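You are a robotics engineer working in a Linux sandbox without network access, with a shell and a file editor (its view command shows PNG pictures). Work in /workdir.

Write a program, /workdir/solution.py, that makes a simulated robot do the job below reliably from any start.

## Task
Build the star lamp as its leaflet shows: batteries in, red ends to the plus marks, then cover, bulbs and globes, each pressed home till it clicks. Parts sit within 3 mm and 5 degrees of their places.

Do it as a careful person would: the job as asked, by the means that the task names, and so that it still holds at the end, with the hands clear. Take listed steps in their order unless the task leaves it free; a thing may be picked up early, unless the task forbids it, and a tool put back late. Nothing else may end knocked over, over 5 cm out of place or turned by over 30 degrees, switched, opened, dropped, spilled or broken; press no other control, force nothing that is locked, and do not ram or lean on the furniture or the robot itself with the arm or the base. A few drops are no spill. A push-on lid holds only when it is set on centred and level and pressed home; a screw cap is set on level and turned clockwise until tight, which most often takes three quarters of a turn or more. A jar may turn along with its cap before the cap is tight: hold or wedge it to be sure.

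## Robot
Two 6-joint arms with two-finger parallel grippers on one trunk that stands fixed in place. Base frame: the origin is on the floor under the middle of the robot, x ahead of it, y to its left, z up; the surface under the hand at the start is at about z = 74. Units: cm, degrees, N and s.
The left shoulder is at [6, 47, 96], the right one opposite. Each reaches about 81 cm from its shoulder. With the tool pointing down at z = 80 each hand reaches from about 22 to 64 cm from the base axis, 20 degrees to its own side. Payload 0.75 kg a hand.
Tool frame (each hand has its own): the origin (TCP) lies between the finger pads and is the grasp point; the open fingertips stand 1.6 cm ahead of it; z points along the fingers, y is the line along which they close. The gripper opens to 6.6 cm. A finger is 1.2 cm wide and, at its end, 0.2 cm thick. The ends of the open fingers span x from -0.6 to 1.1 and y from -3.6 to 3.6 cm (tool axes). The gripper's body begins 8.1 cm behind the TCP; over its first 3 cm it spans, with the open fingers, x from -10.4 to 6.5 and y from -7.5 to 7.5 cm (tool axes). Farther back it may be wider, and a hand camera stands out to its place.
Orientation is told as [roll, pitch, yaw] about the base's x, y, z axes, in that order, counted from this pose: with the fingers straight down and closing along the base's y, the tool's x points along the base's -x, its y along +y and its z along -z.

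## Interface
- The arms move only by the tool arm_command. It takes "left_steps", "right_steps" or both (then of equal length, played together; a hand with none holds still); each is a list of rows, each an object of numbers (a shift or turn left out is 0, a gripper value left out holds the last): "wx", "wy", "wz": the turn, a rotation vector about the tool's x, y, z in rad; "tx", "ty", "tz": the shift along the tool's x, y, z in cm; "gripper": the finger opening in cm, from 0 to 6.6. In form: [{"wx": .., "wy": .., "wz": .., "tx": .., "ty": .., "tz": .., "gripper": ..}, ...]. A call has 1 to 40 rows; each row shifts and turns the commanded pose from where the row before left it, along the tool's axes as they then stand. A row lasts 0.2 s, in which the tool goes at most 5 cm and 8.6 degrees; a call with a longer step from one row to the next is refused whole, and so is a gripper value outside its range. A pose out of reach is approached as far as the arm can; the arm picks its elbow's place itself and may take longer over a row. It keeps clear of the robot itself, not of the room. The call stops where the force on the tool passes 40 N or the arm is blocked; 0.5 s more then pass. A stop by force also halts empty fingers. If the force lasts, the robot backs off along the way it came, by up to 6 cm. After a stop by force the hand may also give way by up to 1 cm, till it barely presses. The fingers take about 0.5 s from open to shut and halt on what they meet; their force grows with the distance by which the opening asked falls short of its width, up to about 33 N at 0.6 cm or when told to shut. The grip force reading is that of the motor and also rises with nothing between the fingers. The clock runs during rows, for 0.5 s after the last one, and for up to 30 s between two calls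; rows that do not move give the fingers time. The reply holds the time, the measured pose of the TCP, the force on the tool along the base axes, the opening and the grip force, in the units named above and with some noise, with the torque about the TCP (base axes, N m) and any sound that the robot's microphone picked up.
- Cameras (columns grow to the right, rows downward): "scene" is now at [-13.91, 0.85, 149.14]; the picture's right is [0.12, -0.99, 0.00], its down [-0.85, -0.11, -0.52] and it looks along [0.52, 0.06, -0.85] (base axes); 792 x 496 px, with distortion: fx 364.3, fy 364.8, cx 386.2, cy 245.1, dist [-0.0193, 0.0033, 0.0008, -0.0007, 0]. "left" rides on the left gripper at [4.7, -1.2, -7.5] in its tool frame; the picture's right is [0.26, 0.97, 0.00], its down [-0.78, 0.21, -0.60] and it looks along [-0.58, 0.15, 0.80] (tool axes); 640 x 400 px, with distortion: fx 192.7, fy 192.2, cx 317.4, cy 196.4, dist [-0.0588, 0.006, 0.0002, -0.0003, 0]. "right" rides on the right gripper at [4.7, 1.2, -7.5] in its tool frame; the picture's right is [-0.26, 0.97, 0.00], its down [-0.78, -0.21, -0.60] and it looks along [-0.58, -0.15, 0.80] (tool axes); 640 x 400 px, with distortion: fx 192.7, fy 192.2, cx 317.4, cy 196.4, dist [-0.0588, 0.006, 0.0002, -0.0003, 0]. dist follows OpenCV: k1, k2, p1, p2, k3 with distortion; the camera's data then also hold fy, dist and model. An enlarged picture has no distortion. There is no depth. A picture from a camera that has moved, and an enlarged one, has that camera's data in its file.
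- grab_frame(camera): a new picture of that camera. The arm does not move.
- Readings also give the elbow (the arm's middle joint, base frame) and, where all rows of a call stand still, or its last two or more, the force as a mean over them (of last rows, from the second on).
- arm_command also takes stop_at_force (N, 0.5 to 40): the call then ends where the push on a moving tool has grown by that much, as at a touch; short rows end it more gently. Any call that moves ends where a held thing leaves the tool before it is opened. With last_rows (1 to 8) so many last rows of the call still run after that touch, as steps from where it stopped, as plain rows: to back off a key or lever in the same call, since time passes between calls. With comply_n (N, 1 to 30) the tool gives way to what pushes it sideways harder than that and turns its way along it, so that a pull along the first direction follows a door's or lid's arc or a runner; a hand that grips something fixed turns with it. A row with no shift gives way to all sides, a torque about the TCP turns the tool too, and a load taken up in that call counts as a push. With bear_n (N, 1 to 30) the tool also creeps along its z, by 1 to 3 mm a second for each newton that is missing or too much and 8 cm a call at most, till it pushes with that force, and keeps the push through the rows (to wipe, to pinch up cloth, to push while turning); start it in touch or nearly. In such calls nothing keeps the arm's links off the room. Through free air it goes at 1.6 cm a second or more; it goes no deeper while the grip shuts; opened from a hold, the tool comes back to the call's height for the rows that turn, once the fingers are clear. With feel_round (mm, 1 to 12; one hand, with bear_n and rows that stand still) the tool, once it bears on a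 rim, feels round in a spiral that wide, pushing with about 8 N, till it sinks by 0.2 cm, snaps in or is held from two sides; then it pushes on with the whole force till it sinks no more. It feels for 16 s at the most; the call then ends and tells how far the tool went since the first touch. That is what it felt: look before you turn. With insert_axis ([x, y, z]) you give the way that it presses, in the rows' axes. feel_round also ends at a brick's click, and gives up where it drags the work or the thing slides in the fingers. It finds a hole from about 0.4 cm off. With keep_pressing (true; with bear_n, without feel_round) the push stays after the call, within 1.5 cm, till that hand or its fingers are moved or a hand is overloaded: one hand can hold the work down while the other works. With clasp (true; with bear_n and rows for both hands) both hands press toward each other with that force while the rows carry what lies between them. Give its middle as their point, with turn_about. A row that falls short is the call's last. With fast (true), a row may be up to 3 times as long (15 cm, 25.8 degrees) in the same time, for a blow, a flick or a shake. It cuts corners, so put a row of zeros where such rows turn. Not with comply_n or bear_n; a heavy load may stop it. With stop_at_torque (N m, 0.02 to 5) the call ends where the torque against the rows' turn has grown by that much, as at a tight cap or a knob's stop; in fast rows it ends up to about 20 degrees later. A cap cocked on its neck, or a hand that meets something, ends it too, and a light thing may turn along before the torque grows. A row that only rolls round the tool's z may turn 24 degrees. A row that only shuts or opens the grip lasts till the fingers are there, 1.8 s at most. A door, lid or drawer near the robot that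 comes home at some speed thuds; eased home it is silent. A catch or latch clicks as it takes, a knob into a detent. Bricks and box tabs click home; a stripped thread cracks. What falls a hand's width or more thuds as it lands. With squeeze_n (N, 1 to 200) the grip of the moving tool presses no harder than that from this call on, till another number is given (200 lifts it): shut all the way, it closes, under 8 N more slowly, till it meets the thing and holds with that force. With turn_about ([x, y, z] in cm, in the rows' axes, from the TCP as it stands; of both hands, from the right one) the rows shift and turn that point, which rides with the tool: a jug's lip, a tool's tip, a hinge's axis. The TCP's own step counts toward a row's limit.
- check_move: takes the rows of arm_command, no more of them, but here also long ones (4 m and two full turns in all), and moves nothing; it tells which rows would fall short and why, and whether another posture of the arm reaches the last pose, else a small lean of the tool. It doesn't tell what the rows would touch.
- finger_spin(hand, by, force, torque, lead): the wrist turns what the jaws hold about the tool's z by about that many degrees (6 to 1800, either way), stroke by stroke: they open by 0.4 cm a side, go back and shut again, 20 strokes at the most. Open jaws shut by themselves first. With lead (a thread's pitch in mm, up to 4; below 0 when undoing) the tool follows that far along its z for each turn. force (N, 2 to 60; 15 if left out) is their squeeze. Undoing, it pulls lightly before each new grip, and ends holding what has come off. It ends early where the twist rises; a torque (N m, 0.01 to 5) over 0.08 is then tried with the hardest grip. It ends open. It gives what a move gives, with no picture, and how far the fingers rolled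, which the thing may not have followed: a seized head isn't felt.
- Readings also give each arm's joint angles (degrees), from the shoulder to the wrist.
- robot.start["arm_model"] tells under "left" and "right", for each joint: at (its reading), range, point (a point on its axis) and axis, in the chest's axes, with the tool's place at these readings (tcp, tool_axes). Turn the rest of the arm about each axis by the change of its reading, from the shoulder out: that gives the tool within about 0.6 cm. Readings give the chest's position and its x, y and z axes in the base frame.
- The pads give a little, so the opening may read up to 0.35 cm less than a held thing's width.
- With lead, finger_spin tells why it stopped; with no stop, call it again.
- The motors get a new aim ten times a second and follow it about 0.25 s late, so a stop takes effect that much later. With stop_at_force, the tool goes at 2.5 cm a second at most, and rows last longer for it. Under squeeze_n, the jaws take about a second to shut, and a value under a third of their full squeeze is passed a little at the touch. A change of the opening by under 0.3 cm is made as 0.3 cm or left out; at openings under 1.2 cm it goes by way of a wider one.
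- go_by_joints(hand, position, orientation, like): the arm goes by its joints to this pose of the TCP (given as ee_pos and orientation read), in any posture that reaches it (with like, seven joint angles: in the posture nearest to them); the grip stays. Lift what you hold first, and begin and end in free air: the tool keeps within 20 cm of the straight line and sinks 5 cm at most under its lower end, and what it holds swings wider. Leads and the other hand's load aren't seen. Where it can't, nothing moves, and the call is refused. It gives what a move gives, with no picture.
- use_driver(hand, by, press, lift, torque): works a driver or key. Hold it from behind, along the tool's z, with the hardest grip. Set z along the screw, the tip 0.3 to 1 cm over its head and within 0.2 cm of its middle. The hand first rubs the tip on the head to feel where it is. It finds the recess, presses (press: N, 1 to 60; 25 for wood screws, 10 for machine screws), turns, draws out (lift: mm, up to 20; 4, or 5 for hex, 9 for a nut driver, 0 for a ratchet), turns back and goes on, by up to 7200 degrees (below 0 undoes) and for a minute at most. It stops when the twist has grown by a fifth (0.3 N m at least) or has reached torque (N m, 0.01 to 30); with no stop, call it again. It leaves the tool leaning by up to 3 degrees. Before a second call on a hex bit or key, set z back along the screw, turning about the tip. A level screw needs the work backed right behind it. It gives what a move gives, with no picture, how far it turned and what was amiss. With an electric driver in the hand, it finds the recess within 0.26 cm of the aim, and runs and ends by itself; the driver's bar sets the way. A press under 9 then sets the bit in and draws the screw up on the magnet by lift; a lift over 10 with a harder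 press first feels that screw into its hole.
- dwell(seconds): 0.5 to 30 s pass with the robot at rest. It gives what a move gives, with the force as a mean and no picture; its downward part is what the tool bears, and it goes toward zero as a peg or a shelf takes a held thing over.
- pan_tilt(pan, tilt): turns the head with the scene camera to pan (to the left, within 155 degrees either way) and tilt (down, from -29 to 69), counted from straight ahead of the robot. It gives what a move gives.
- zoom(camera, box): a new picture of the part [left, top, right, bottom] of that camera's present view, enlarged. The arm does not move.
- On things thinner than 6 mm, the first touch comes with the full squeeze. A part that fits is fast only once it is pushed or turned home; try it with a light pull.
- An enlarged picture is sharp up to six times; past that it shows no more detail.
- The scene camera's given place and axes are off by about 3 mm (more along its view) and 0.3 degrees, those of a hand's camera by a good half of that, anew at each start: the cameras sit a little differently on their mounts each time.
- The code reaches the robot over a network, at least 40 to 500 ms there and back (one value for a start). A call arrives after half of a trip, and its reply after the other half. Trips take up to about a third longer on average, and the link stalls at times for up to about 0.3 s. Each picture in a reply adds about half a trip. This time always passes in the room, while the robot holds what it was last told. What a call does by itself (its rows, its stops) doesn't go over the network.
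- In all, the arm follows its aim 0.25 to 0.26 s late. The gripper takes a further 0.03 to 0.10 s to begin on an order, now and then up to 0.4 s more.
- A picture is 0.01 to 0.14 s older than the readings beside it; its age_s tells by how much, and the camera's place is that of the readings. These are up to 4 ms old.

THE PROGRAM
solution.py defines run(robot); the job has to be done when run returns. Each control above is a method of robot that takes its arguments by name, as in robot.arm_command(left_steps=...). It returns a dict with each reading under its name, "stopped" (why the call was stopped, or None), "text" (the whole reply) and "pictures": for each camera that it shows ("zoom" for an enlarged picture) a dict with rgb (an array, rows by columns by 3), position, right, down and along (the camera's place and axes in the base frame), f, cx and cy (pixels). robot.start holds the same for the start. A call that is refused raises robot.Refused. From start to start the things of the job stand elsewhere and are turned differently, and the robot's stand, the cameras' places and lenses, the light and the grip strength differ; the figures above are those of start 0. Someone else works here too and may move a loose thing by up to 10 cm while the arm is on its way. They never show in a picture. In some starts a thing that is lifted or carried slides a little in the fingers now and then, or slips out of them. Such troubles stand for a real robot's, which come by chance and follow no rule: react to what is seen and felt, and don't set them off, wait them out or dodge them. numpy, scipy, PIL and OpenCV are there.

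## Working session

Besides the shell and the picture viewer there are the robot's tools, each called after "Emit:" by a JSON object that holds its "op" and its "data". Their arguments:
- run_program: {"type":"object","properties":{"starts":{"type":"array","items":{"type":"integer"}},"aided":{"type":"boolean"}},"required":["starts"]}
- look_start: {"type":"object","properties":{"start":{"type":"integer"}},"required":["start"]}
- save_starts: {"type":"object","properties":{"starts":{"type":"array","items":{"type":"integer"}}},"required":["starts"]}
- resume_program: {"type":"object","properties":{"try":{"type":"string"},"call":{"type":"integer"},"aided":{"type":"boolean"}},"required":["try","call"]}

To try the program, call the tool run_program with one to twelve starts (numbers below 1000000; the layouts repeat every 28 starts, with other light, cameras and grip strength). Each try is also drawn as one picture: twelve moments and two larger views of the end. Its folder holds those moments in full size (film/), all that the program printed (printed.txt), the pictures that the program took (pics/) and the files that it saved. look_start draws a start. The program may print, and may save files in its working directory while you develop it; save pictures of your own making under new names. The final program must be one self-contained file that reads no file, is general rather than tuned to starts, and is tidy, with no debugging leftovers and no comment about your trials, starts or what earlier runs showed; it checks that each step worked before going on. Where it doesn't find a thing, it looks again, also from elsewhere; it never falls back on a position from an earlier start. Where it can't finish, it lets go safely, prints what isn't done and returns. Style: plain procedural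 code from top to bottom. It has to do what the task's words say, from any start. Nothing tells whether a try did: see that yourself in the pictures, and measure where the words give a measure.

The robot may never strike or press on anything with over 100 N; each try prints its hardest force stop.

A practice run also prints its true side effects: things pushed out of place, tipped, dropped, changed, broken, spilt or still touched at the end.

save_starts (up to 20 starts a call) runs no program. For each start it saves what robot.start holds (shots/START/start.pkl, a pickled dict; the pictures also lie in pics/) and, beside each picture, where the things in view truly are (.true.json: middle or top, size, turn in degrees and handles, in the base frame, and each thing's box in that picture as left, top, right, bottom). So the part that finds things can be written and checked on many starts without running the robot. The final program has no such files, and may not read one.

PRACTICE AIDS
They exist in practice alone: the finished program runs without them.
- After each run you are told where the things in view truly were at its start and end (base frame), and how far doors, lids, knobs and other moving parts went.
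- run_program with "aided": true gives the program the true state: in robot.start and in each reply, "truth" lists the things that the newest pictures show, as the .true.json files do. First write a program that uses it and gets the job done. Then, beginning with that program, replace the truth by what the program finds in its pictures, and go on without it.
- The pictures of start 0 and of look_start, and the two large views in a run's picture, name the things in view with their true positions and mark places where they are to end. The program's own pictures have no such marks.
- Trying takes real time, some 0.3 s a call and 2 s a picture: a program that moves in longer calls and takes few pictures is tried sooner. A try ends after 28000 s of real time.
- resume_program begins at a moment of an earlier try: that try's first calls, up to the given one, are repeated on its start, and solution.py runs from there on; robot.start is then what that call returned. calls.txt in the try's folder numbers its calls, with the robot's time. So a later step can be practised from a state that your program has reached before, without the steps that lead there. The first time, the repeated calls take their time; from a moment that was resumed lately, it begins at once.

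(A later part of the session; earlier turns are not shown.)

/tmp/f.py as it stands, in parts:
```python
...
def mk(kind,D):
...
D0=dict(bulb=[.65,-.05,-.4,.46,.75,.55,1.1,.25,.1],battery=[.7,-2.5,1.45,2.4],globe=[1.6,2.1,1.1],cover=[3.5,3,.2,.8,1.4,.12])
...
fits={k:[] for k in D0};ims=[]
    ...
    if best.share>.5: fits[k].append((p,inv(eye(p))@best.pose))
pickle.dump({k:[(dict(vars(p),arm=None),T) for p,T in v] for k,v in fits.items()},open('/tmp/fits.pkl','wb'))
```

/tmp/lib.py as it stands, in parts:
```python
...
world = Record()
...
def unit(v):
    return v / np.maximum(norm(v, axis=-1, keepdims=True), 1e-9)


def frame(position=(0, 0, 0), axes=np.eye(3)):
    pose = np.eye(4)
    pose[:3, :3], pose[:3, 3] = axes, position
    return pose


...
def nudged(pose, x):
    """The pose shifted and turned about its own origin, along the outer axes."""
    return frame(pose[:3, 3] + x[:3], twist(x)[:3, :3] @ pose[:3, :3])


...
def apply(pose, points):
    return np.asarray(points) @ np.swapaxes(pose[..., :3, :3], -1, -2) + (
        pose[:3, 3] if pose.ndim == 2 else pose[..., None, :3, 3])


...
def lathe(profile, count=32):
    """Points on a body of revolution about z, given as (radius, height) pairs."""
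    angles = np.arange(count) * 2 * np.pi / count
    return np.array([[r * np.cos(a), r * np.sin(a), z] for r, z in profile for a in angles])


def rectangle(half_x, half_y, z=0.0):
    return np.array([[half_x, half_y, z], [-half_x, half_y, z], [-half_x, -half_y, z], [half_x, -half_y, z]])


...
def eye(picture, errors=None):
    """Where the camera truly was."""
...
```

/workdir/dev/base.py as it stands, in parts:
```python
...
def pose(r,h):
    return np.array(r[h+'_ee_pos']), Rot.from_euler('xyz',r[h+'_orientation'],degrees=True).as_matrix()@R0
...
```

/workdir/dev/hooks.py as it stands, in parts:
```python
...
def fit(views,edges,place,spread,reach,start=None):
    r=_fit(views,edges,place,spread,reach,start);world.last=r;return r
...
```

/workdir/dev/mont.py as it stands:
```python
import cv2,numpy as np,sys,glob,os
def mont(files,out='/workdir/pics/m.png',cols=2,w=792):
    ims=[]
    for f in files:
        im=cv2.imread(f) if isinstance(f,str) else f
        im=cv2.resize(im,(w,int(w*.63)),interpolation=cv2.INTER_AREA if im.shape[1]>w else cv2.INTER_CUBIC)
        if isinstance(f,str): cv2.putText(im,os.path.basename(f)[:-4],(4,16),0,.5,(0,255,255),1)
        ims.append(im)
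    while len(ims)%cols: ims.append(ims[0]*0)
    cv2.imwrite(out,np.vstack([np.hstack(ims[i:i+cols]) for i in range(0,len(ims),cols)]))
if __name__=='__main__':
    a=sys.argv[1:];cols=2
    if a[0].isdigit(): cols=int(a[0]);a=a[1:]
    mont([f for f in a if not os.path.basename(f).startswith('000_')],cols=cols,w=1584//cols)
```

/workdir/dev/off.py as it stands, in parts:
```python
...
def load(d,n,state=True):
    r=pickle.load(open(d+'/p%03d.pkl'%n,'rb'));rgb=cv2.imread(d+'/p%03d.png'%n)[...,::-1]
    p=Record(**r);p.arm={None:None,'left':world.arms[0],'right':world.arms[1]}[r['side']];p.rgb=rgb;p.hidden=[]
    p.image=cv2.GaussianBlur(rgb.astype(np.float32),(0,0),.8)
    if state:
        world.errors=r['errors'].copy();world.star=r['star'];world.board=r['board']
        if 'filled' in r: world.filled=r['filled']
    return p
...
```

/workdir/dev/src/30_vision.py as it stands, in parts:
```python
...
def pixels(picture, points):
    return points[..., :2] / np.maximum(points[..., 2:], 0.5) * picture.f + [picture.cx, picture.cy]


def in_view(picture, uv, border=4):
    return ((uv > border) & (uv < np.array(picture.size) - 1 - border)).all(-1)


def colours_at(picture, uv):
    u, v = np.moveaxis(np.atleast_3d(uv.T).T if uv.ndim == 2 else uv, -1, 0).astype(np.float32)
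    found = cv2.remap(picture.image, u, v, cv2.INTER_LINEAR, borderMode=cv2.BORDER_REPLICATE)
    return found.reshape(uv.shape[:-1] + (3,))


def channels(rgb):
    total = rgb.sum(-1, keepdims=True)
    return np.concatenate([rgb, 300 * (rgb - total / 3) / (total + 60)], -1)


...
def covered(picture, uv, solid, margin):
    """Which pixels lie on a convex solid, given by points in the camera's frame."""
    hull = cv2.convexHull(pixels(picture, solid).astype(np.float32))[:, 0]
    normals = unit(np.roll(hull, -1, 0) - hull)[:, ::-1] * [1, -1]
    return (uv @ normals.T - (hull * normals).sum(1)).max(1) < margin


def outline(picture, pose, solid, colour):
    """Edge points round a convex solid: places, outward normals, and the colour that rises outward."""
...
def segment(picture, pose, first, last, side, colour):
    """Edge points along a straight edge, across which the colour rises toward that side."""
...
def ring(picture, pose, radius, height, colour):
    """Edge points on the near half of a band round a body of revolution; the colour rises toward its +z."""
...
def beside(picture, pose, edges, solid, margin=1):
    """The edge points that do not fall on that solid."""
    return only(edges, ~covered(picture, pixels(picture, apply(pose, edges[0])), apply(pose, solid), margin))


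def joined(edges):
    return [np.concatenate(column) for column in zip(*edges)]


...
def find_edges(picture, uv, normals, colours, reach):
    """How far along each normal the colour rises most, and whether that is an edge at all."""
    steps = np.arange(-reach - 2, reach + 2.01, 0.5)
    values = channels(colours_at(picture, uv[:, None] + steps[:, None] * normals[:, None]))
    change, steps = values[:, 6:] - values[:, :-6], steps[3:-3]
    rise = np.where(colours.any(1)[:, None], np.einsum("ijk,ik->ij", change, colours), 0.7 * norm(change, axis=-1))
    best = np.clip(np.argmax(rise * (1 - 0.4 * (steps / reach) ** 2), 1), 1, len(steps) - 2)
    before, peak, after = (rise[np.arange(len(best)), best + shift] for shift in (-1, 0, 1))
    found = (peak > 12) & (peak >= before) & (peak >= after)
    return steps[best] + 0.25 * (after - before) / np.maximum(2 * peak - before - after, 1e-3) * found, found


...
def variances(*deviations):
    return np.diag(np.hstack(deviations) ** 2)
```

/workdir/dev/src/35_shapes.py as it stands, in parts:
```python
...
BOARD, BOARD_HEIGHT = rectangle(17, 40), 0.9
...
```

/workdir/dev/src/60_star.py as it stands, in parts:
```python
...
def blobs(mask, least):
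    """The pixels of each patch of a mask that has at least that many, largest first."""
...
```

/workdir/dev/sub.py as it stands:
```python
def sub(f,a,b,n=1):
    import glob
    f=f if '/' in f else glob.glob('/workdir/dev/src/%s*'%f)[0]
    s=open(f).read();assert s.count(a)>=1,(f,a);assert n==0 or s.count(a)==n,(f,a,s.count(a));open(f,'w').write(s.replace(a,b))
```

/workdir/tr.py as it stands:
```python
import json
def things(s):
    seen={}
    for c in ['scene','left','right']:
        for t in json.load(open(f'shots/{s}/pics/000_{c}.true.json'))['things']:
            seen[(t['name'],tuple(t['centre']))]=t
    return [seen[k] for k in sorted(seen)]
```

View /workdir/pics/m.png

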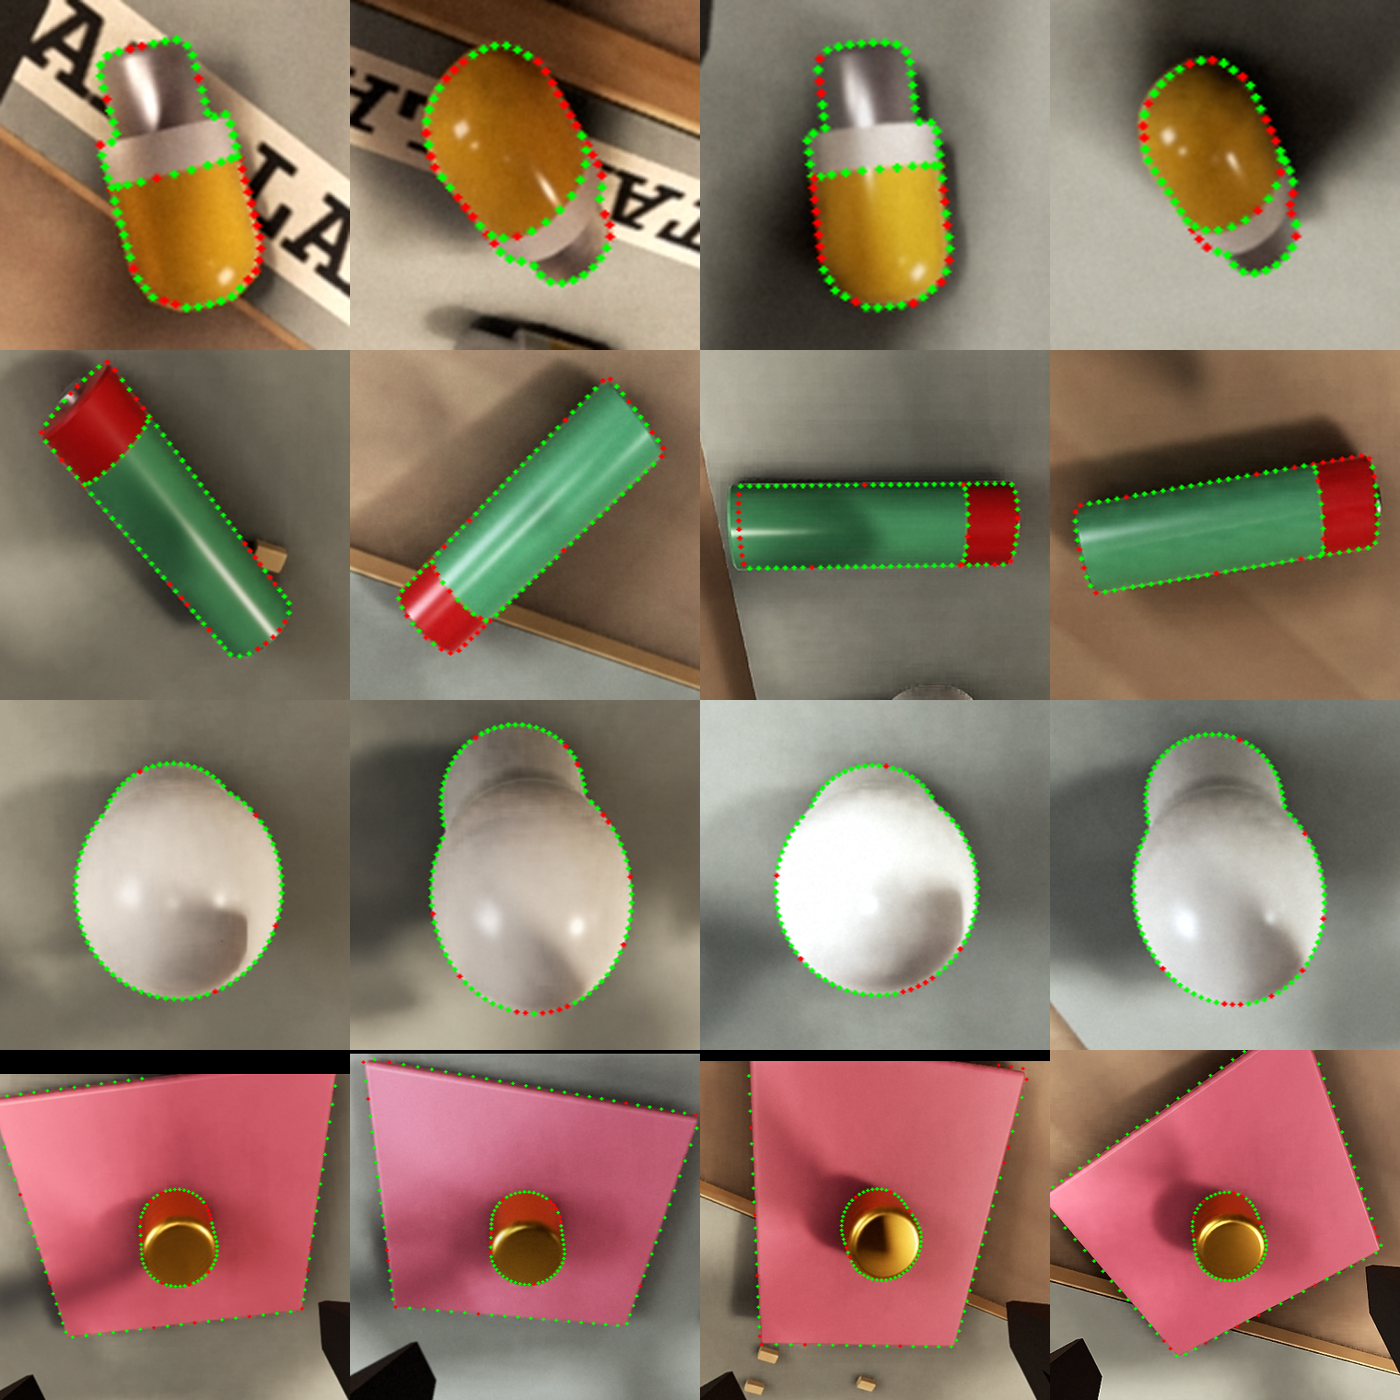

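```bash
cd /workdir; cat > /tmp/g2.py <<'E'
src=open('/tmp/f.py').read();exec(src[:src.index('data={')])
F=pickle.load(open('/tmp/fits.pkl','rb'))
free=dict(bulb=[0,1,2,3,4,5,6,7,8],battery=[0,2],globe=[1,2],cover=[1,2,3,4,5])
def variant(a,b,mode):
    def fe(picture, uv, normals, colours, reach):
        steps = np.arange(-reach - 2, reach + 2.01, 0.5)
        rgb=colours_at(picture, uv[:, None] + steps[:, None] * normals[:, None]);total=rgb.sum(-1,keepdims=True)
        values=np.concatenate([rgb,300*(rgb-total/3)/(a*total+b)],-1)
        change, steps = values[:, 6:] - values[:, :-6], steps[3:-3]
        signed=np.einsum("ijk,ik->ij", change, colours);anyc=.7*norm(change,axis=-1)
        if mode==1: signed=np.sqrt(np.maximum(signed,0)*anyc)
        if mode==2: signed=np.sqrt(np.maximum(signed,0)*.7*norm(change[...,:3],axis=-1))
        rise = np.where(colours.any(1)[:, None], signed, anyc)
        best = np.clip(np.argmax(rise * (1 - 0.4 * (steps / reach) ** 2), 1), 1, len(steps) - 2)
        before, peak, after = (rise[np.arange(len(best)), best + shift] for shift in (-1, 0, 1))
        found = (peak > 12) & (peak >= before) & (peak >= after)
        return steps[best] + 0.25 * (after - before) / np.maximum(2 * peak - before - after, 1e-3) * found, found
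    return fe
for name,v in dict(base=(1,60,0),lin=(0,350,0),half=(.4,200,0),geo=(1,60,1),geo2=(1,60,2),halfgeo=(.4,200,1)).items():
  find_edges=variant(*v)
  for k in ('bulb','battery','cover'):
    V=[(Record(**p),T) for p,T in F[k]];D=np.array(D0[k],float)
    def score(D,refit):
        e=mk(k,D);tot=[];W=[]
        for p,T in V:
            T=fit([(p,np.eye(4))],e,lambda x:nudged(T,x),variances([.5]*3,[.1]*3),6).pose
            W.append((p,T));m=e(p,T);uv=pixels(p,apply(T,m[0]));ok=in_view(p,uv)
            for s in p.hidden: ok&=~covered(p,uv,s,4)
            d,f=find_edges(p,uv[ok],m[1][ok],m[2][ok],5);tot.append(np.where(f,np.log1p((d/1.)**2),2.5).mean())
        return np.mean(tot),W
    best,V=score(D,True)
    for st in (.06,.03,.03,.015,.01):
        for i in free[k]:
            for sg in (1,-1):
                while True:
                    E=D.copy();E[i]+=sg*st;s,W=score(E,True)
                    if s<best-1e-4: best,D,V=s,E,W
                    else: break
    print(name,k,D.round(3).tolist(),'%.3f'%best, np.array([(p.eye@T)[2,3]-p.star[2,3]+77.6 for p,T in V]))
E
time python /tmp/g2.py
```

```text
base bulb [0.65, -0.05, -0.46, 0.46, 0.735, 0.55, 1.1, 0.25, 0.1] 0.683 [75.54 75.46 75.97 75.5  75.69 75.56 75.94 75.59 75.59 75.44]
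base battery [0.7, -2.5, 1.545, 2.4] 0.583 [75.76 75.38 75.51 75.21]
base cover [3.5, 2.955, 0.29, 0.86, 1.46, 0.12] 0.371 [75.66 75.62 75.59 75.25]
lin bulb [0.65, -0.05, -0.445, 0.46, 0.75, 0.55, 1.1, 0.25, 0.1] 0.477 [75.68 75.58 75.87 75.67 75.88 75.69 75.69 75.58 75.68 75.58]
lin battery [0.71, -2.5, 1.505, 2.4] 0.408 [75.8  75.27 75.56 74.86]
lin cover [3.5, 2.97, 0.335, 0.89, 1.37, 0.09] 0.365 [75.59 75.57 75.44 75.13]
half bulb [0.65, -0.05, -0.47, 0.47, 0.75, 0.55, 1.1, 0.25, 0.1] 0.533 [75.58 75.59 75.88 75.63 75.86 75.67 75.71 75.55 75.64 75.56]
half battery [0.715, -2.5, 1.555, 2.4] 0.381 [75.68 75.19 75.46 74.81]
half cover [3.5, 2.965, 0.3, 0.875, 1.42, 0.12] 0.214 [75.62 75.61 75.5  75.18]
geo bulb [0.65, -0.05, -0.46, 0.46, 0.81, 0.55, 1.1, 0.25, 0.1] 0.477 [75.67 75.61 75.94 75.68 75.98 75.73 75.81 75.59 75.7  75.54]
geo battery [0.715, -2.5, 1.53, 2.4] 0.469 [75.65 75.33 75.21 74.79]
geo cover [3.5, 2.98, 0.24, 0.875, 1.43, 0.12] 0.232 [75.61 75.6  75.45 75.16]
geo2 bulb [0.65, -0.05, -0.46, 0.46, 0.75, 0.55, 1.1, 0.25, 0.04] 0.475 [75.68 75.57 75.94 75.69 75.98 75.71 75.81 75.5  75.68 75.61]
geo2 battery [0.73, -2.5, 1.5, 2.4] 0.463 [75.65 75.2  74.97 74.77]
geo2 cover [3.5, 2.98, 0.14, 0.87, 1.47, 0.12] 0.235 [75.61 75.6  75.44 75.17]
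halfgeo bulb [0.65, -0.05, -0.46, 0.46, 0.78, 0.55, 1.13, 0.265, 0.1] 0.408 [75.69 75.55 75.89 75.63 75.93 75.68 75.78 75.58 75.68 75.57]
halfgeo battery [0.7, -2.5, 1.375, 2.4] 0.559 [75.98 75.64 75.54 75.2 ]
halfgeo cover [3.5, 3.03, 0.19, 0.905, 1.34, 0.12] 0.285 [75.57 75.57 75.25 75.1 ]
real	0m34.267s
user	0m34.415s
sys	0m0.052s
```

```bash
cd /workdir; python - <<'E'
s=open('/tmp/g2.py').read()
s=s.replace('''        best = np.clip(np.argmax(rise * (1 - 0.4 * (steps / reach) ** 2), 1), 1, len(steps) - 2)
''','''        peaks=(rise[:,1:-1]>=rise[:,2:])&(rise[:,1:-1]>=rise[:,:-2])
        best = 1+np.argmax(peaks*(rise * (1 - 0.4 * (steps / reach) ** 2))[:,1:-1], 1)
''').replace("dict(base=(1,60,0),lin=(0,350,0),half=(.4,200,0),geo=(1,60,1),geo2=(1,60,2),halfgeo=(.4,200,1))","dict(lin=(0,350,0),half=(.4,200,0),halfgeo=(.4,200,1))").replace("('bulb','battery','cover')","('bulb','battery','cover','globe')").replace('variances([.5]*3,[.1]*3),6','variances([.5]*3,[.01 if k=="globe" else .1]*3),10').replace("    def score(D,refit):","""    if k=='globe':
        for i,(p,T) in enumerate(V):
            up=inv(p.eye)[:3,2];x=unit(np.cross(up,[1,0,0]));c=apply(T,[0,0,2.1]);V[i]=(p,frame(c-2.1*up,np.c_[x,np.cross(up,x),up]))
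    def score(D,refit):""")
open('/tmp/g2.py','w').write(s)
E
python /tmp/g2.py; grep -a "battery p\|cover p" runs/021*/log.txt | cut -c1-150
```

```text
lin bulb [0.65, -0.02, -0.46, 0.475, 0.785, 0.55, 1.13, 0.325, 0.13] 0.351 [75.57 75.57 75.75 75.64 75.77 75.66 75.64 75.52 75.59 75.58]
lin battery [0.715, -2.5, 1.525, 2.4] 0.146 [75.68 75.19 75.52 74.78]
lin cover [3.5, 3.0, 0.31, 0.905, 1.33, 0.12] 0.273 [75.58 75.57 75.34 75.12]
lin globe [1.6, 2.12, 1.2] 0.120 [74.96 74.97 75.05 74.96 75.17 75.17 74.87 74.83 74.6  74.58]
half bulb [0.65, -0.05, -0.49, 0.46, 0.81, 0.55, 1.1, 0.28, 0.07] 0.381 [75.58 75.58 75.85 75.61 75.78 75.65 75.64 75.52 75.56 75.52]
half battery [0.715, -2.5, 1.54, 2.4] 0.189 [75.67 75.21 75.46 74.78]
half cover [3.5, 3.0, 0.025, 0.87, 1.475, 0.12] 0.105 [75.62 75.61 75.38 75.16]
half globe [1.6, 2.12, 1.2] 0.117 [74.96 74.97 75.05 74.96 75.17 75.17 74.87 74.83 74.6  74.58]
halfgeo bulb [0.65, -0.05, -0.46, 0.46, 0.8, 0.55, 1.1, 0.27, 0.115] 0.323 [75.72 75.61 75.91 75.68 75.93 75.72 75.77 75.6  75.72 75.59]
halfgeo battery [0.715, -2.5, 1.525, 2.4] 0.247 [75.67 75.27 75.54 74.79]
halfgeo cover [3.5, 2.985, 0.095, 0.87, 1.48, 0.12] 0.113 [75.6  75.59 75.39 75.14]
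halfgeo globe [1.6, 2.12, 1.2] 0.117 [74.96 74.97 75.05 74.96 75.17 75.17 74.87 74.83 74.6  74.58]
runs/021_start10/log.txt:   94 battery p 17 {'name': 'green battery', 'centre': [45.9, -25.5, 75.6], 'size': [5.0, 1.4, 1.4], 'yaw': -84.0, 'tilt': 9,
runs/021_start10/log.txt:   97 cover p 18 {'name': 'battery cover', 'centre': [37.9, -19.6, 75.7], 'size': [6.0, 7.0, 2.0], 'yaw': 108.0, 'tilt': 11, 
runs/021_start12/log.txt:   83 battery p 17 {'name': 'green battery', 'centre': [50.9, -37.1, 75.6], 'size': [5.0, 1.4, 1.4], 'yaw': 87.0, 'tilt': 9, 
runs/021_start12/log.txt:   86 cover p 18 {'name': 'battery cover', 'centre': [35.6, -24.1, 75.5], 'size': [6.0, 7.0, 2.0], 'yaw': 51.0, 'tilt': 7, 'f
runs/021_start19/log.txt:   83 battery p 19 {'name': 'green battery', 'centre': [29.2, -9.9, 74.7], 'size': [5.0, 1.4, 1.4], 'yaw': 142.0, 'tilt': 0, 
runs/021_start19/log.txt:   86 cover p 20 {'name': 'battery cover', 'centre': [46.7, -27.4, 75.9], 'size': [6.0, 7.0, 2.0], 'yaw': -5.0, 'tilt': 0, 'f
runs/021_start6/log.txt:   81 battery p 17 {'name': 'green battery', 'centre': [43.1, -22.7, 75.7], 'size': [5.0, 1.4, 1.4], 'yaw': -122.0, 'tilt': 3,
runs/021_start6/log.txt:   83 cover p 18 {'name': 'battery cover', 'centre': [48.1, -33.4, 75.9], 'size': [6.0, 7.0, 2.0], 'yaw': 9.0, 'tilt': 0, 'foo
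runs/021_start9/log.txt:   84 battery p 17 {'name': 'green battery', 'centre': [37.2, -23.7, 75.2], 'size': [5.0, 1.4, 1.4], 'yaw': -27.0, 'tilt': 159
runs/021_start9/log.txt:   87 cover p 18 {'name': 'battery cover', 'centre': [42.9, -38.2, 75.9], 'size': [6.0, 7.0, 2.0], 'yaw': -10.0, 'tilt': 0, 'f
```

```bash
cd /workdir; cat > /tmp/e.py <<'E'
import sys;sys.path.insert(0,'dev')
from sub import sub
sub('30','(total + 60)], -1)','(0.4 * total + 200)], -1)')
sub('30','''    best = np.clip(np.argmax(rise * (1 - 0.4 * (steps / reach) ** 2), 1), 1, len(steps) - 2)
''','''    peaks = rise[:, 1:-1] >= np.maximum(rise[:, 2:], rise[:, :-2])
    best = 1 + np.argmax(peaks * (rise * (1 - 0.4 * (steps / reach) ** 2))[:, 1:-1], 1)
''')
open('dev/src/35_shapes.py','a').write('''
def board_edges(picture, pose):
    return joined([segment(picture, pose, a + (b - a) * share, a + (b - a) * (share + 0.25), a + b, REDDISH - BLUISH)
                   for a, b in zip(BOARD, np.roll(BOARD, 1, 0)) for share in np.arange(4) / 4])


# Batteries and bulbs have their frames in the middle, z toward the red end or the glass. A globe's frame
# lies in the middle of its ball, the cover's in the top of its plate, z up.
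CELL_BODY = lathe([(0.715, -2.5), (0.715, 2.4)])
GLASS = lathe([(0.65, -0.47), (0.65, 0.8), (0.55, 1.1), (0.28, 1.3)])
STEM = lathe([(0.365, -1.3), (0.465, -1.2), (0.465, -0.47)])
BALL = lathe([(1.6 * np.cos(angle), 1.6 * np.sin(angle)) for angle in np.linspace(-0.7, 1.5, 13)])
NECK = lathe([(1.2, -2.1), (1.2, -1.05)])
PLATE = np.vstack([rectangle(3.5, 3), rectangle(3.5, 3, -0.1)])
LIP = rectangle(3.0, 2.55, -0.6)
KNOB = lathe([(0.88, 0), (0.88, 1.3), (0.76, 1.42)])


def battery_edges(picture, pose):
    points, normals, colours = outline(picture, pose, CELL_BODY, REDDISH - GREENISH)
    colours[points[:, 2] > 1.53] *= -1
    return joined([(points, normals, colours), ring(picture, pose, 0.715, 1.53, REDDISH - GREENISH)])


def bulb_edges(picture, pose):
    glass = outline(picture, pose, GLASS, BLUISH)
    glass[2][glass[0][:, 2] < -0.04] = ANY
    return joined([beside(picture, pose, glass, STEM), ring(picture, pose, 0.65, -0.04, -BLUISH),
                   beside(picture, pose, outline(picture, pose, STEM, ANY), GLASS)])


def globe_edges(picture, pose):
    return joined([beside(picture, pose, outline(picture, pose, BALL, ANY), NECK),
                   beside(picture, pose, outline(picture, pose, NECK, ANY), BALL)])


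def cover_edges(picture, pose):
    return joined([beside(picture, pose, outline(picture, pose, PLATE, GREENISH - REDDISH), KNOB),
                   outline(picture, pose, KNOB, BLUISH)])

''')
E
python /tmp/e.py
cat > /tmp/f.py <<'E'
exec(open('/workdir/dev/off.py').read())
ims=[]
for d in sorted(glob.glob('runs/022_start*')):
    n=len(glob.glob(d+'/p*.pkl'));P=[load(d,i) for i in range(n-4,n)]
    B=frame((world.star[0,3]+1.25,world.star[1,3],world.star[2,3]-2.7))
    r=fit([(p,eye(p)) for p in P],board_edges,lambda x:nudged(B,np.r_[x[:3],0,0,x[3]]),variances(3,3,.3,.05),25)
    print(d[9:],n,r.count,'%.2f'%r.share,r.x,world.star[:3,3])
    x,y=np.mgrid[2:-16:-.1,33:-25:-.1];plan=0
    for p,m in ((P[1],y<0),(P[3],y>=0)):
        plan=plan+m[...,None]*colours_at(p,pixels(p,apply(inv(eye(p))@r.pose,np.dstack([x,y,np.where(y>0,1.,.3)]))))
    ims.append(plan[...,::-1].astype(np.uint8))
av=np.median(ims,0).astype(np.uint8)
cv2.imwrite('pics/m.png',np.vstack([np.hstack(ims[i:i+2]) for i in range(0,6,2)]+[cv2.resize(av,None,fx=2,fy=2)]))
c=channels(av[...,::-1].astype(float));m=(c[...,3]-c[...,5]>35)&(np.abs(y)>14)
for b in blobs(m,4): print(len(b),np.array([x[b[:,1],b[:,0]].max(),x[b[:,1],b[:,0]].min(),y[b[:,1],b[:,0]].min(),y[b[:,1],b[:,0]].max()]))
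E
python /tmp/f.py
```

```text
start0 7 318 0.82 [ 0.35 -0.01 -0.34 -0.  ] [54.43  0.01 77.73]
start1 7 328 0.82 [ 0.41  0.02 -0.41 -0.  ] [54.61  0.12 77.63]
start11 7 301 0.81 [ 0.41  0.01 -0.43  0.  ] [54.59  0.37 77.66]
start13 7 305 0.82 [ 0.34  0.01 -0.37  0.  ] [54.37  0.4  77.62]
start14 7 302 0.82 [ 0.37 -0.01 -0.38 -0.  ] [54.32  0.09 77.61]
start15 7 372 0.81 [ 0.37 -0.   -0.34  0.  ] [59.79 -4.64 77.69]
start16 7 292 0.82 [ 0.38 -0.04 -0.41  0.  ] [54.99 -9.34 77.73]
start3 7 304 0.82 [ 0.37  0.02 -0.39  0.01] [54.04  0.93 77.78]
start4 7 309 0.83 [ 0.33  0.01 -0.35 -0.  ] [53.92 -0.41 77.77]
start5 7 392 0.85 [ 0.47 -0.03 -0.48  0.  ] [60.04 -5.03 77.54]
start7 7 295 0.77 [ 0.38 -0.03 -0.37  0.  ] [54.7  -4.68 77.71]
start8 7 306 0.82 [ 0.35 -0.02 -0.35 -0.01] [54.26 -0.54 77.76]
709 [-3.8 -6.9 18.9 22.6]
614 [ -9.8 -12.9  27.1  29.8]
598 [-3.8 -6.8 24.3 26.8]
545 [ -9.9 -12.7  16.2  18.6]
529 [-10.  -12.8  21.7  24.1]
86 [-12.8 -14.   26.4  27.6]
67 [-7.4 -8.1 15.5 16.8]
60 [ -9.5 -11.   32.6  33. ]
58 [ -5.4  -6.2 -21.1 -20.4]
51 [ -7.1  -7.7 -21.1 -20.4]
50 [ -5.5  -6.1 -17.5 -16.8]
46 [ -7.1  -7.7 -17.5 -16.8]
44 [-11.  -11.6 -21.  -20.4]
44 [-12.6 -13.1 -21.1 -20.4]
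43 [-11.  -11.5 -17.5 -16.8]
39 [-12.6 -13.1 -17.5 -16.8]
38 [-13.6 -14.4  31.2  32.1]
36 [-13.3 -14.4  27.6  28.1]
30 [-11.7 -12.5  18.5  19.5]
23 [-13.2 -13.9  28.6  29. ]
13 [-13.8 -14.3  18.6  19. ]
12 [-5.5 -6.1 22.6 22.8]
9 [-3.1 -3.5 23.9 24.2]
9 [-10.1 -10.5  31.3  31.5]
8 [-15.2 -15.4  28.9  29.3]
5 [-5.2 -5.4 28.4 28.7]
5 [-5.6 -5.8 27.9 28.1]
5 [-6.1 -6.2 22.  22.3]
5 [-6.3 -6.5 21.4 21.6]
5 [-13.5 -13.7  32.3  32.4]
4 [-13.3 -13.4  28.1  28.2]
```

View /workdir/pics/m.png

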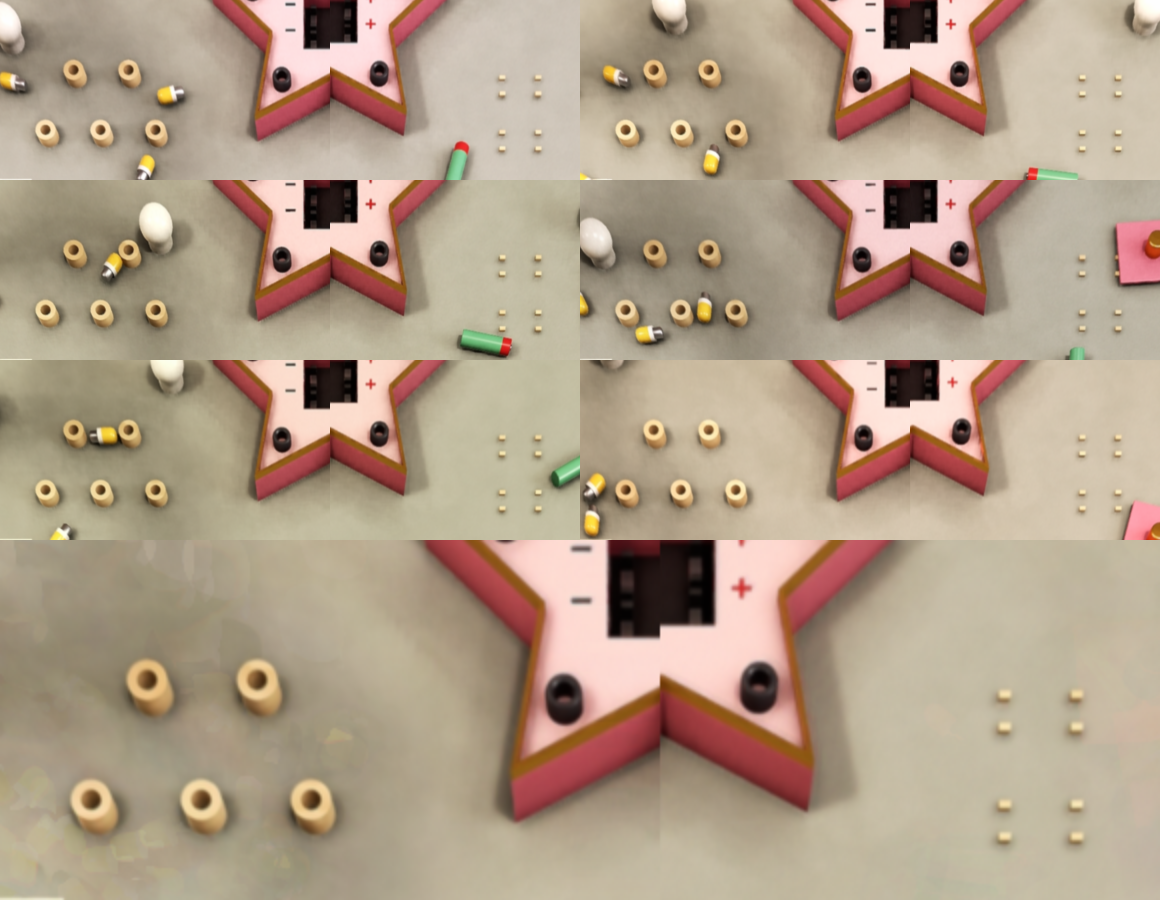

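```bash
cd /workdir; cat > /tmp/f.py <<'E'
exec(open('/workdir/dev/off.py').read())
for R,H in ((1,1),(1.05,1),(1.1,1),(1.05,1.15),(1.05,.9)):
  out=[];sh=[]
  for d in sorted(glob.glob('runs/022_start*')):
    P=[load(d,i) for i in range(3,7)]
    B=frame((world.star[0,3]+1.25,world.star[1,3],world.star[2,3]-2.7))
    r=fit([(p,eye(p)) for p in P],board_edges,lambda x:nudged(B,np.r_[x[:2],0,0,0,x[2]]),variances(3,3,.05),25)
    S=lathe([(R,0),(R,H)]);o=[]
    for c in [(-5,20.2),(-5,25.7),(-11,17.5),(-11,23),(-11,28.5)]:
        f=fit([(P[3],eye(P[3]))],lambda p,T:outline(p,T,S,BLUISH-REDDISH),lambda x:r.pose@frame((x[0]+c[0],x[1]+c[1],0)),variances(.5,.5),6);o.append(f.x+c)
        T=inv(eye(P[3]))@f.pose;m=outline(P[3],T,S,BLUISH-REDDISH);dd,ok=find_edges(P[3],pixels(P[3],apply(T,m[0])),m[1],m[2],3);sh.append(np.median(np.abs(dd)))
    out.append(o)
  print(R,H,np.median(sh),np.median(out,0).ravel(),np.std(out,0).max(),r.x,r.share)
E
python /tmp/f.py; python -c "
import sys;sys.path.insert(0,'.')
from tr import things
for s in range(28):
    t=things(s);print(s,[x['centre'][:2] for x in t if 'marq' in x['name']],end='; ')
"
```

```text
1 1 0.1830533238435207 [ -4.99  20.28  -4.98  25.76 -10.93  17.59 -10.94  23.05 -10.95  28.54] 0.17948378111764407 [ 0.11  0.17 -0.01] 0.606951871657754
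1.05 1 0.43104435963422094 [ -4.99  20.3   -5.    25.77 -10.95  17.61 -10.95  23.08 -10.96  28.55] 0.1782440379603777 [ 0.11  0.17 -0.01] 0.606951871657754
1.1 1 1.0861608873303705 [ -4.96  20.25  -4.95  25.72 -10.99  17.55 -11.01  23.07 -11.04  28.56] 0.15968223133598755 [ 0.11  0.17 -0.01] 0.606951871657754
1.05 1.15 0.5920781276184778 [ -4.94  20.3   -4.94  25.77 -10.91  17.58 -10.91  23.08 -10.91  28.55] 0.17599370797788935 [ 0.11  0.17 -0.01] 0.606951871657754
1.05 0.9 0.21894453376100134 [ -4.95  20.31  -4.95  25.78 -10.9   17.61 -10.91  23.09 -10.92  28.56] 0.18009604876406887 [ 0.11  0.17 -0.01] 0.606951871657754
0 [[56.1, 0.0]]; 1 [[56.1, 0.0]]; 2 [[56.1, -5.0]]; 3 [[56.1, 0.0]]; 4 [[56.1, 0.0]]; 5 [[61.1, -5.0]]; 6 [[56.1, 0.0]]; 7 [[56.1, -5.0]]; 8 [[56.1, 0.0]]; 9 [[56.1, -5.0]]; 10 [[56.1, 0.0]]; 11 [[56.1, 0.0]]; 12 [[56.1, 0.0]]; 13 [[56.1, 0.0]]; 14 [[56.1, 0.0]]; 15 [[61.1, -5.0]]; 16 [[56.1, -10.0]]; 17 [[56.1, -5.0]]; 18 [[61.1, 5.0]]; 19 [[56.1, 10.0]]; 20 [[56.1, 0.0]]; 21 [[56.1, 0.0]]; 22 [[56.1, 5.0]]; 23 [[56.1, 10.0]]; 24 [[56.1, 0.0]]; 25 [[56.1, -5.0]]; 26 [[56.1, 5.0]]; 27 [[56.1, 0.0]]; 
```

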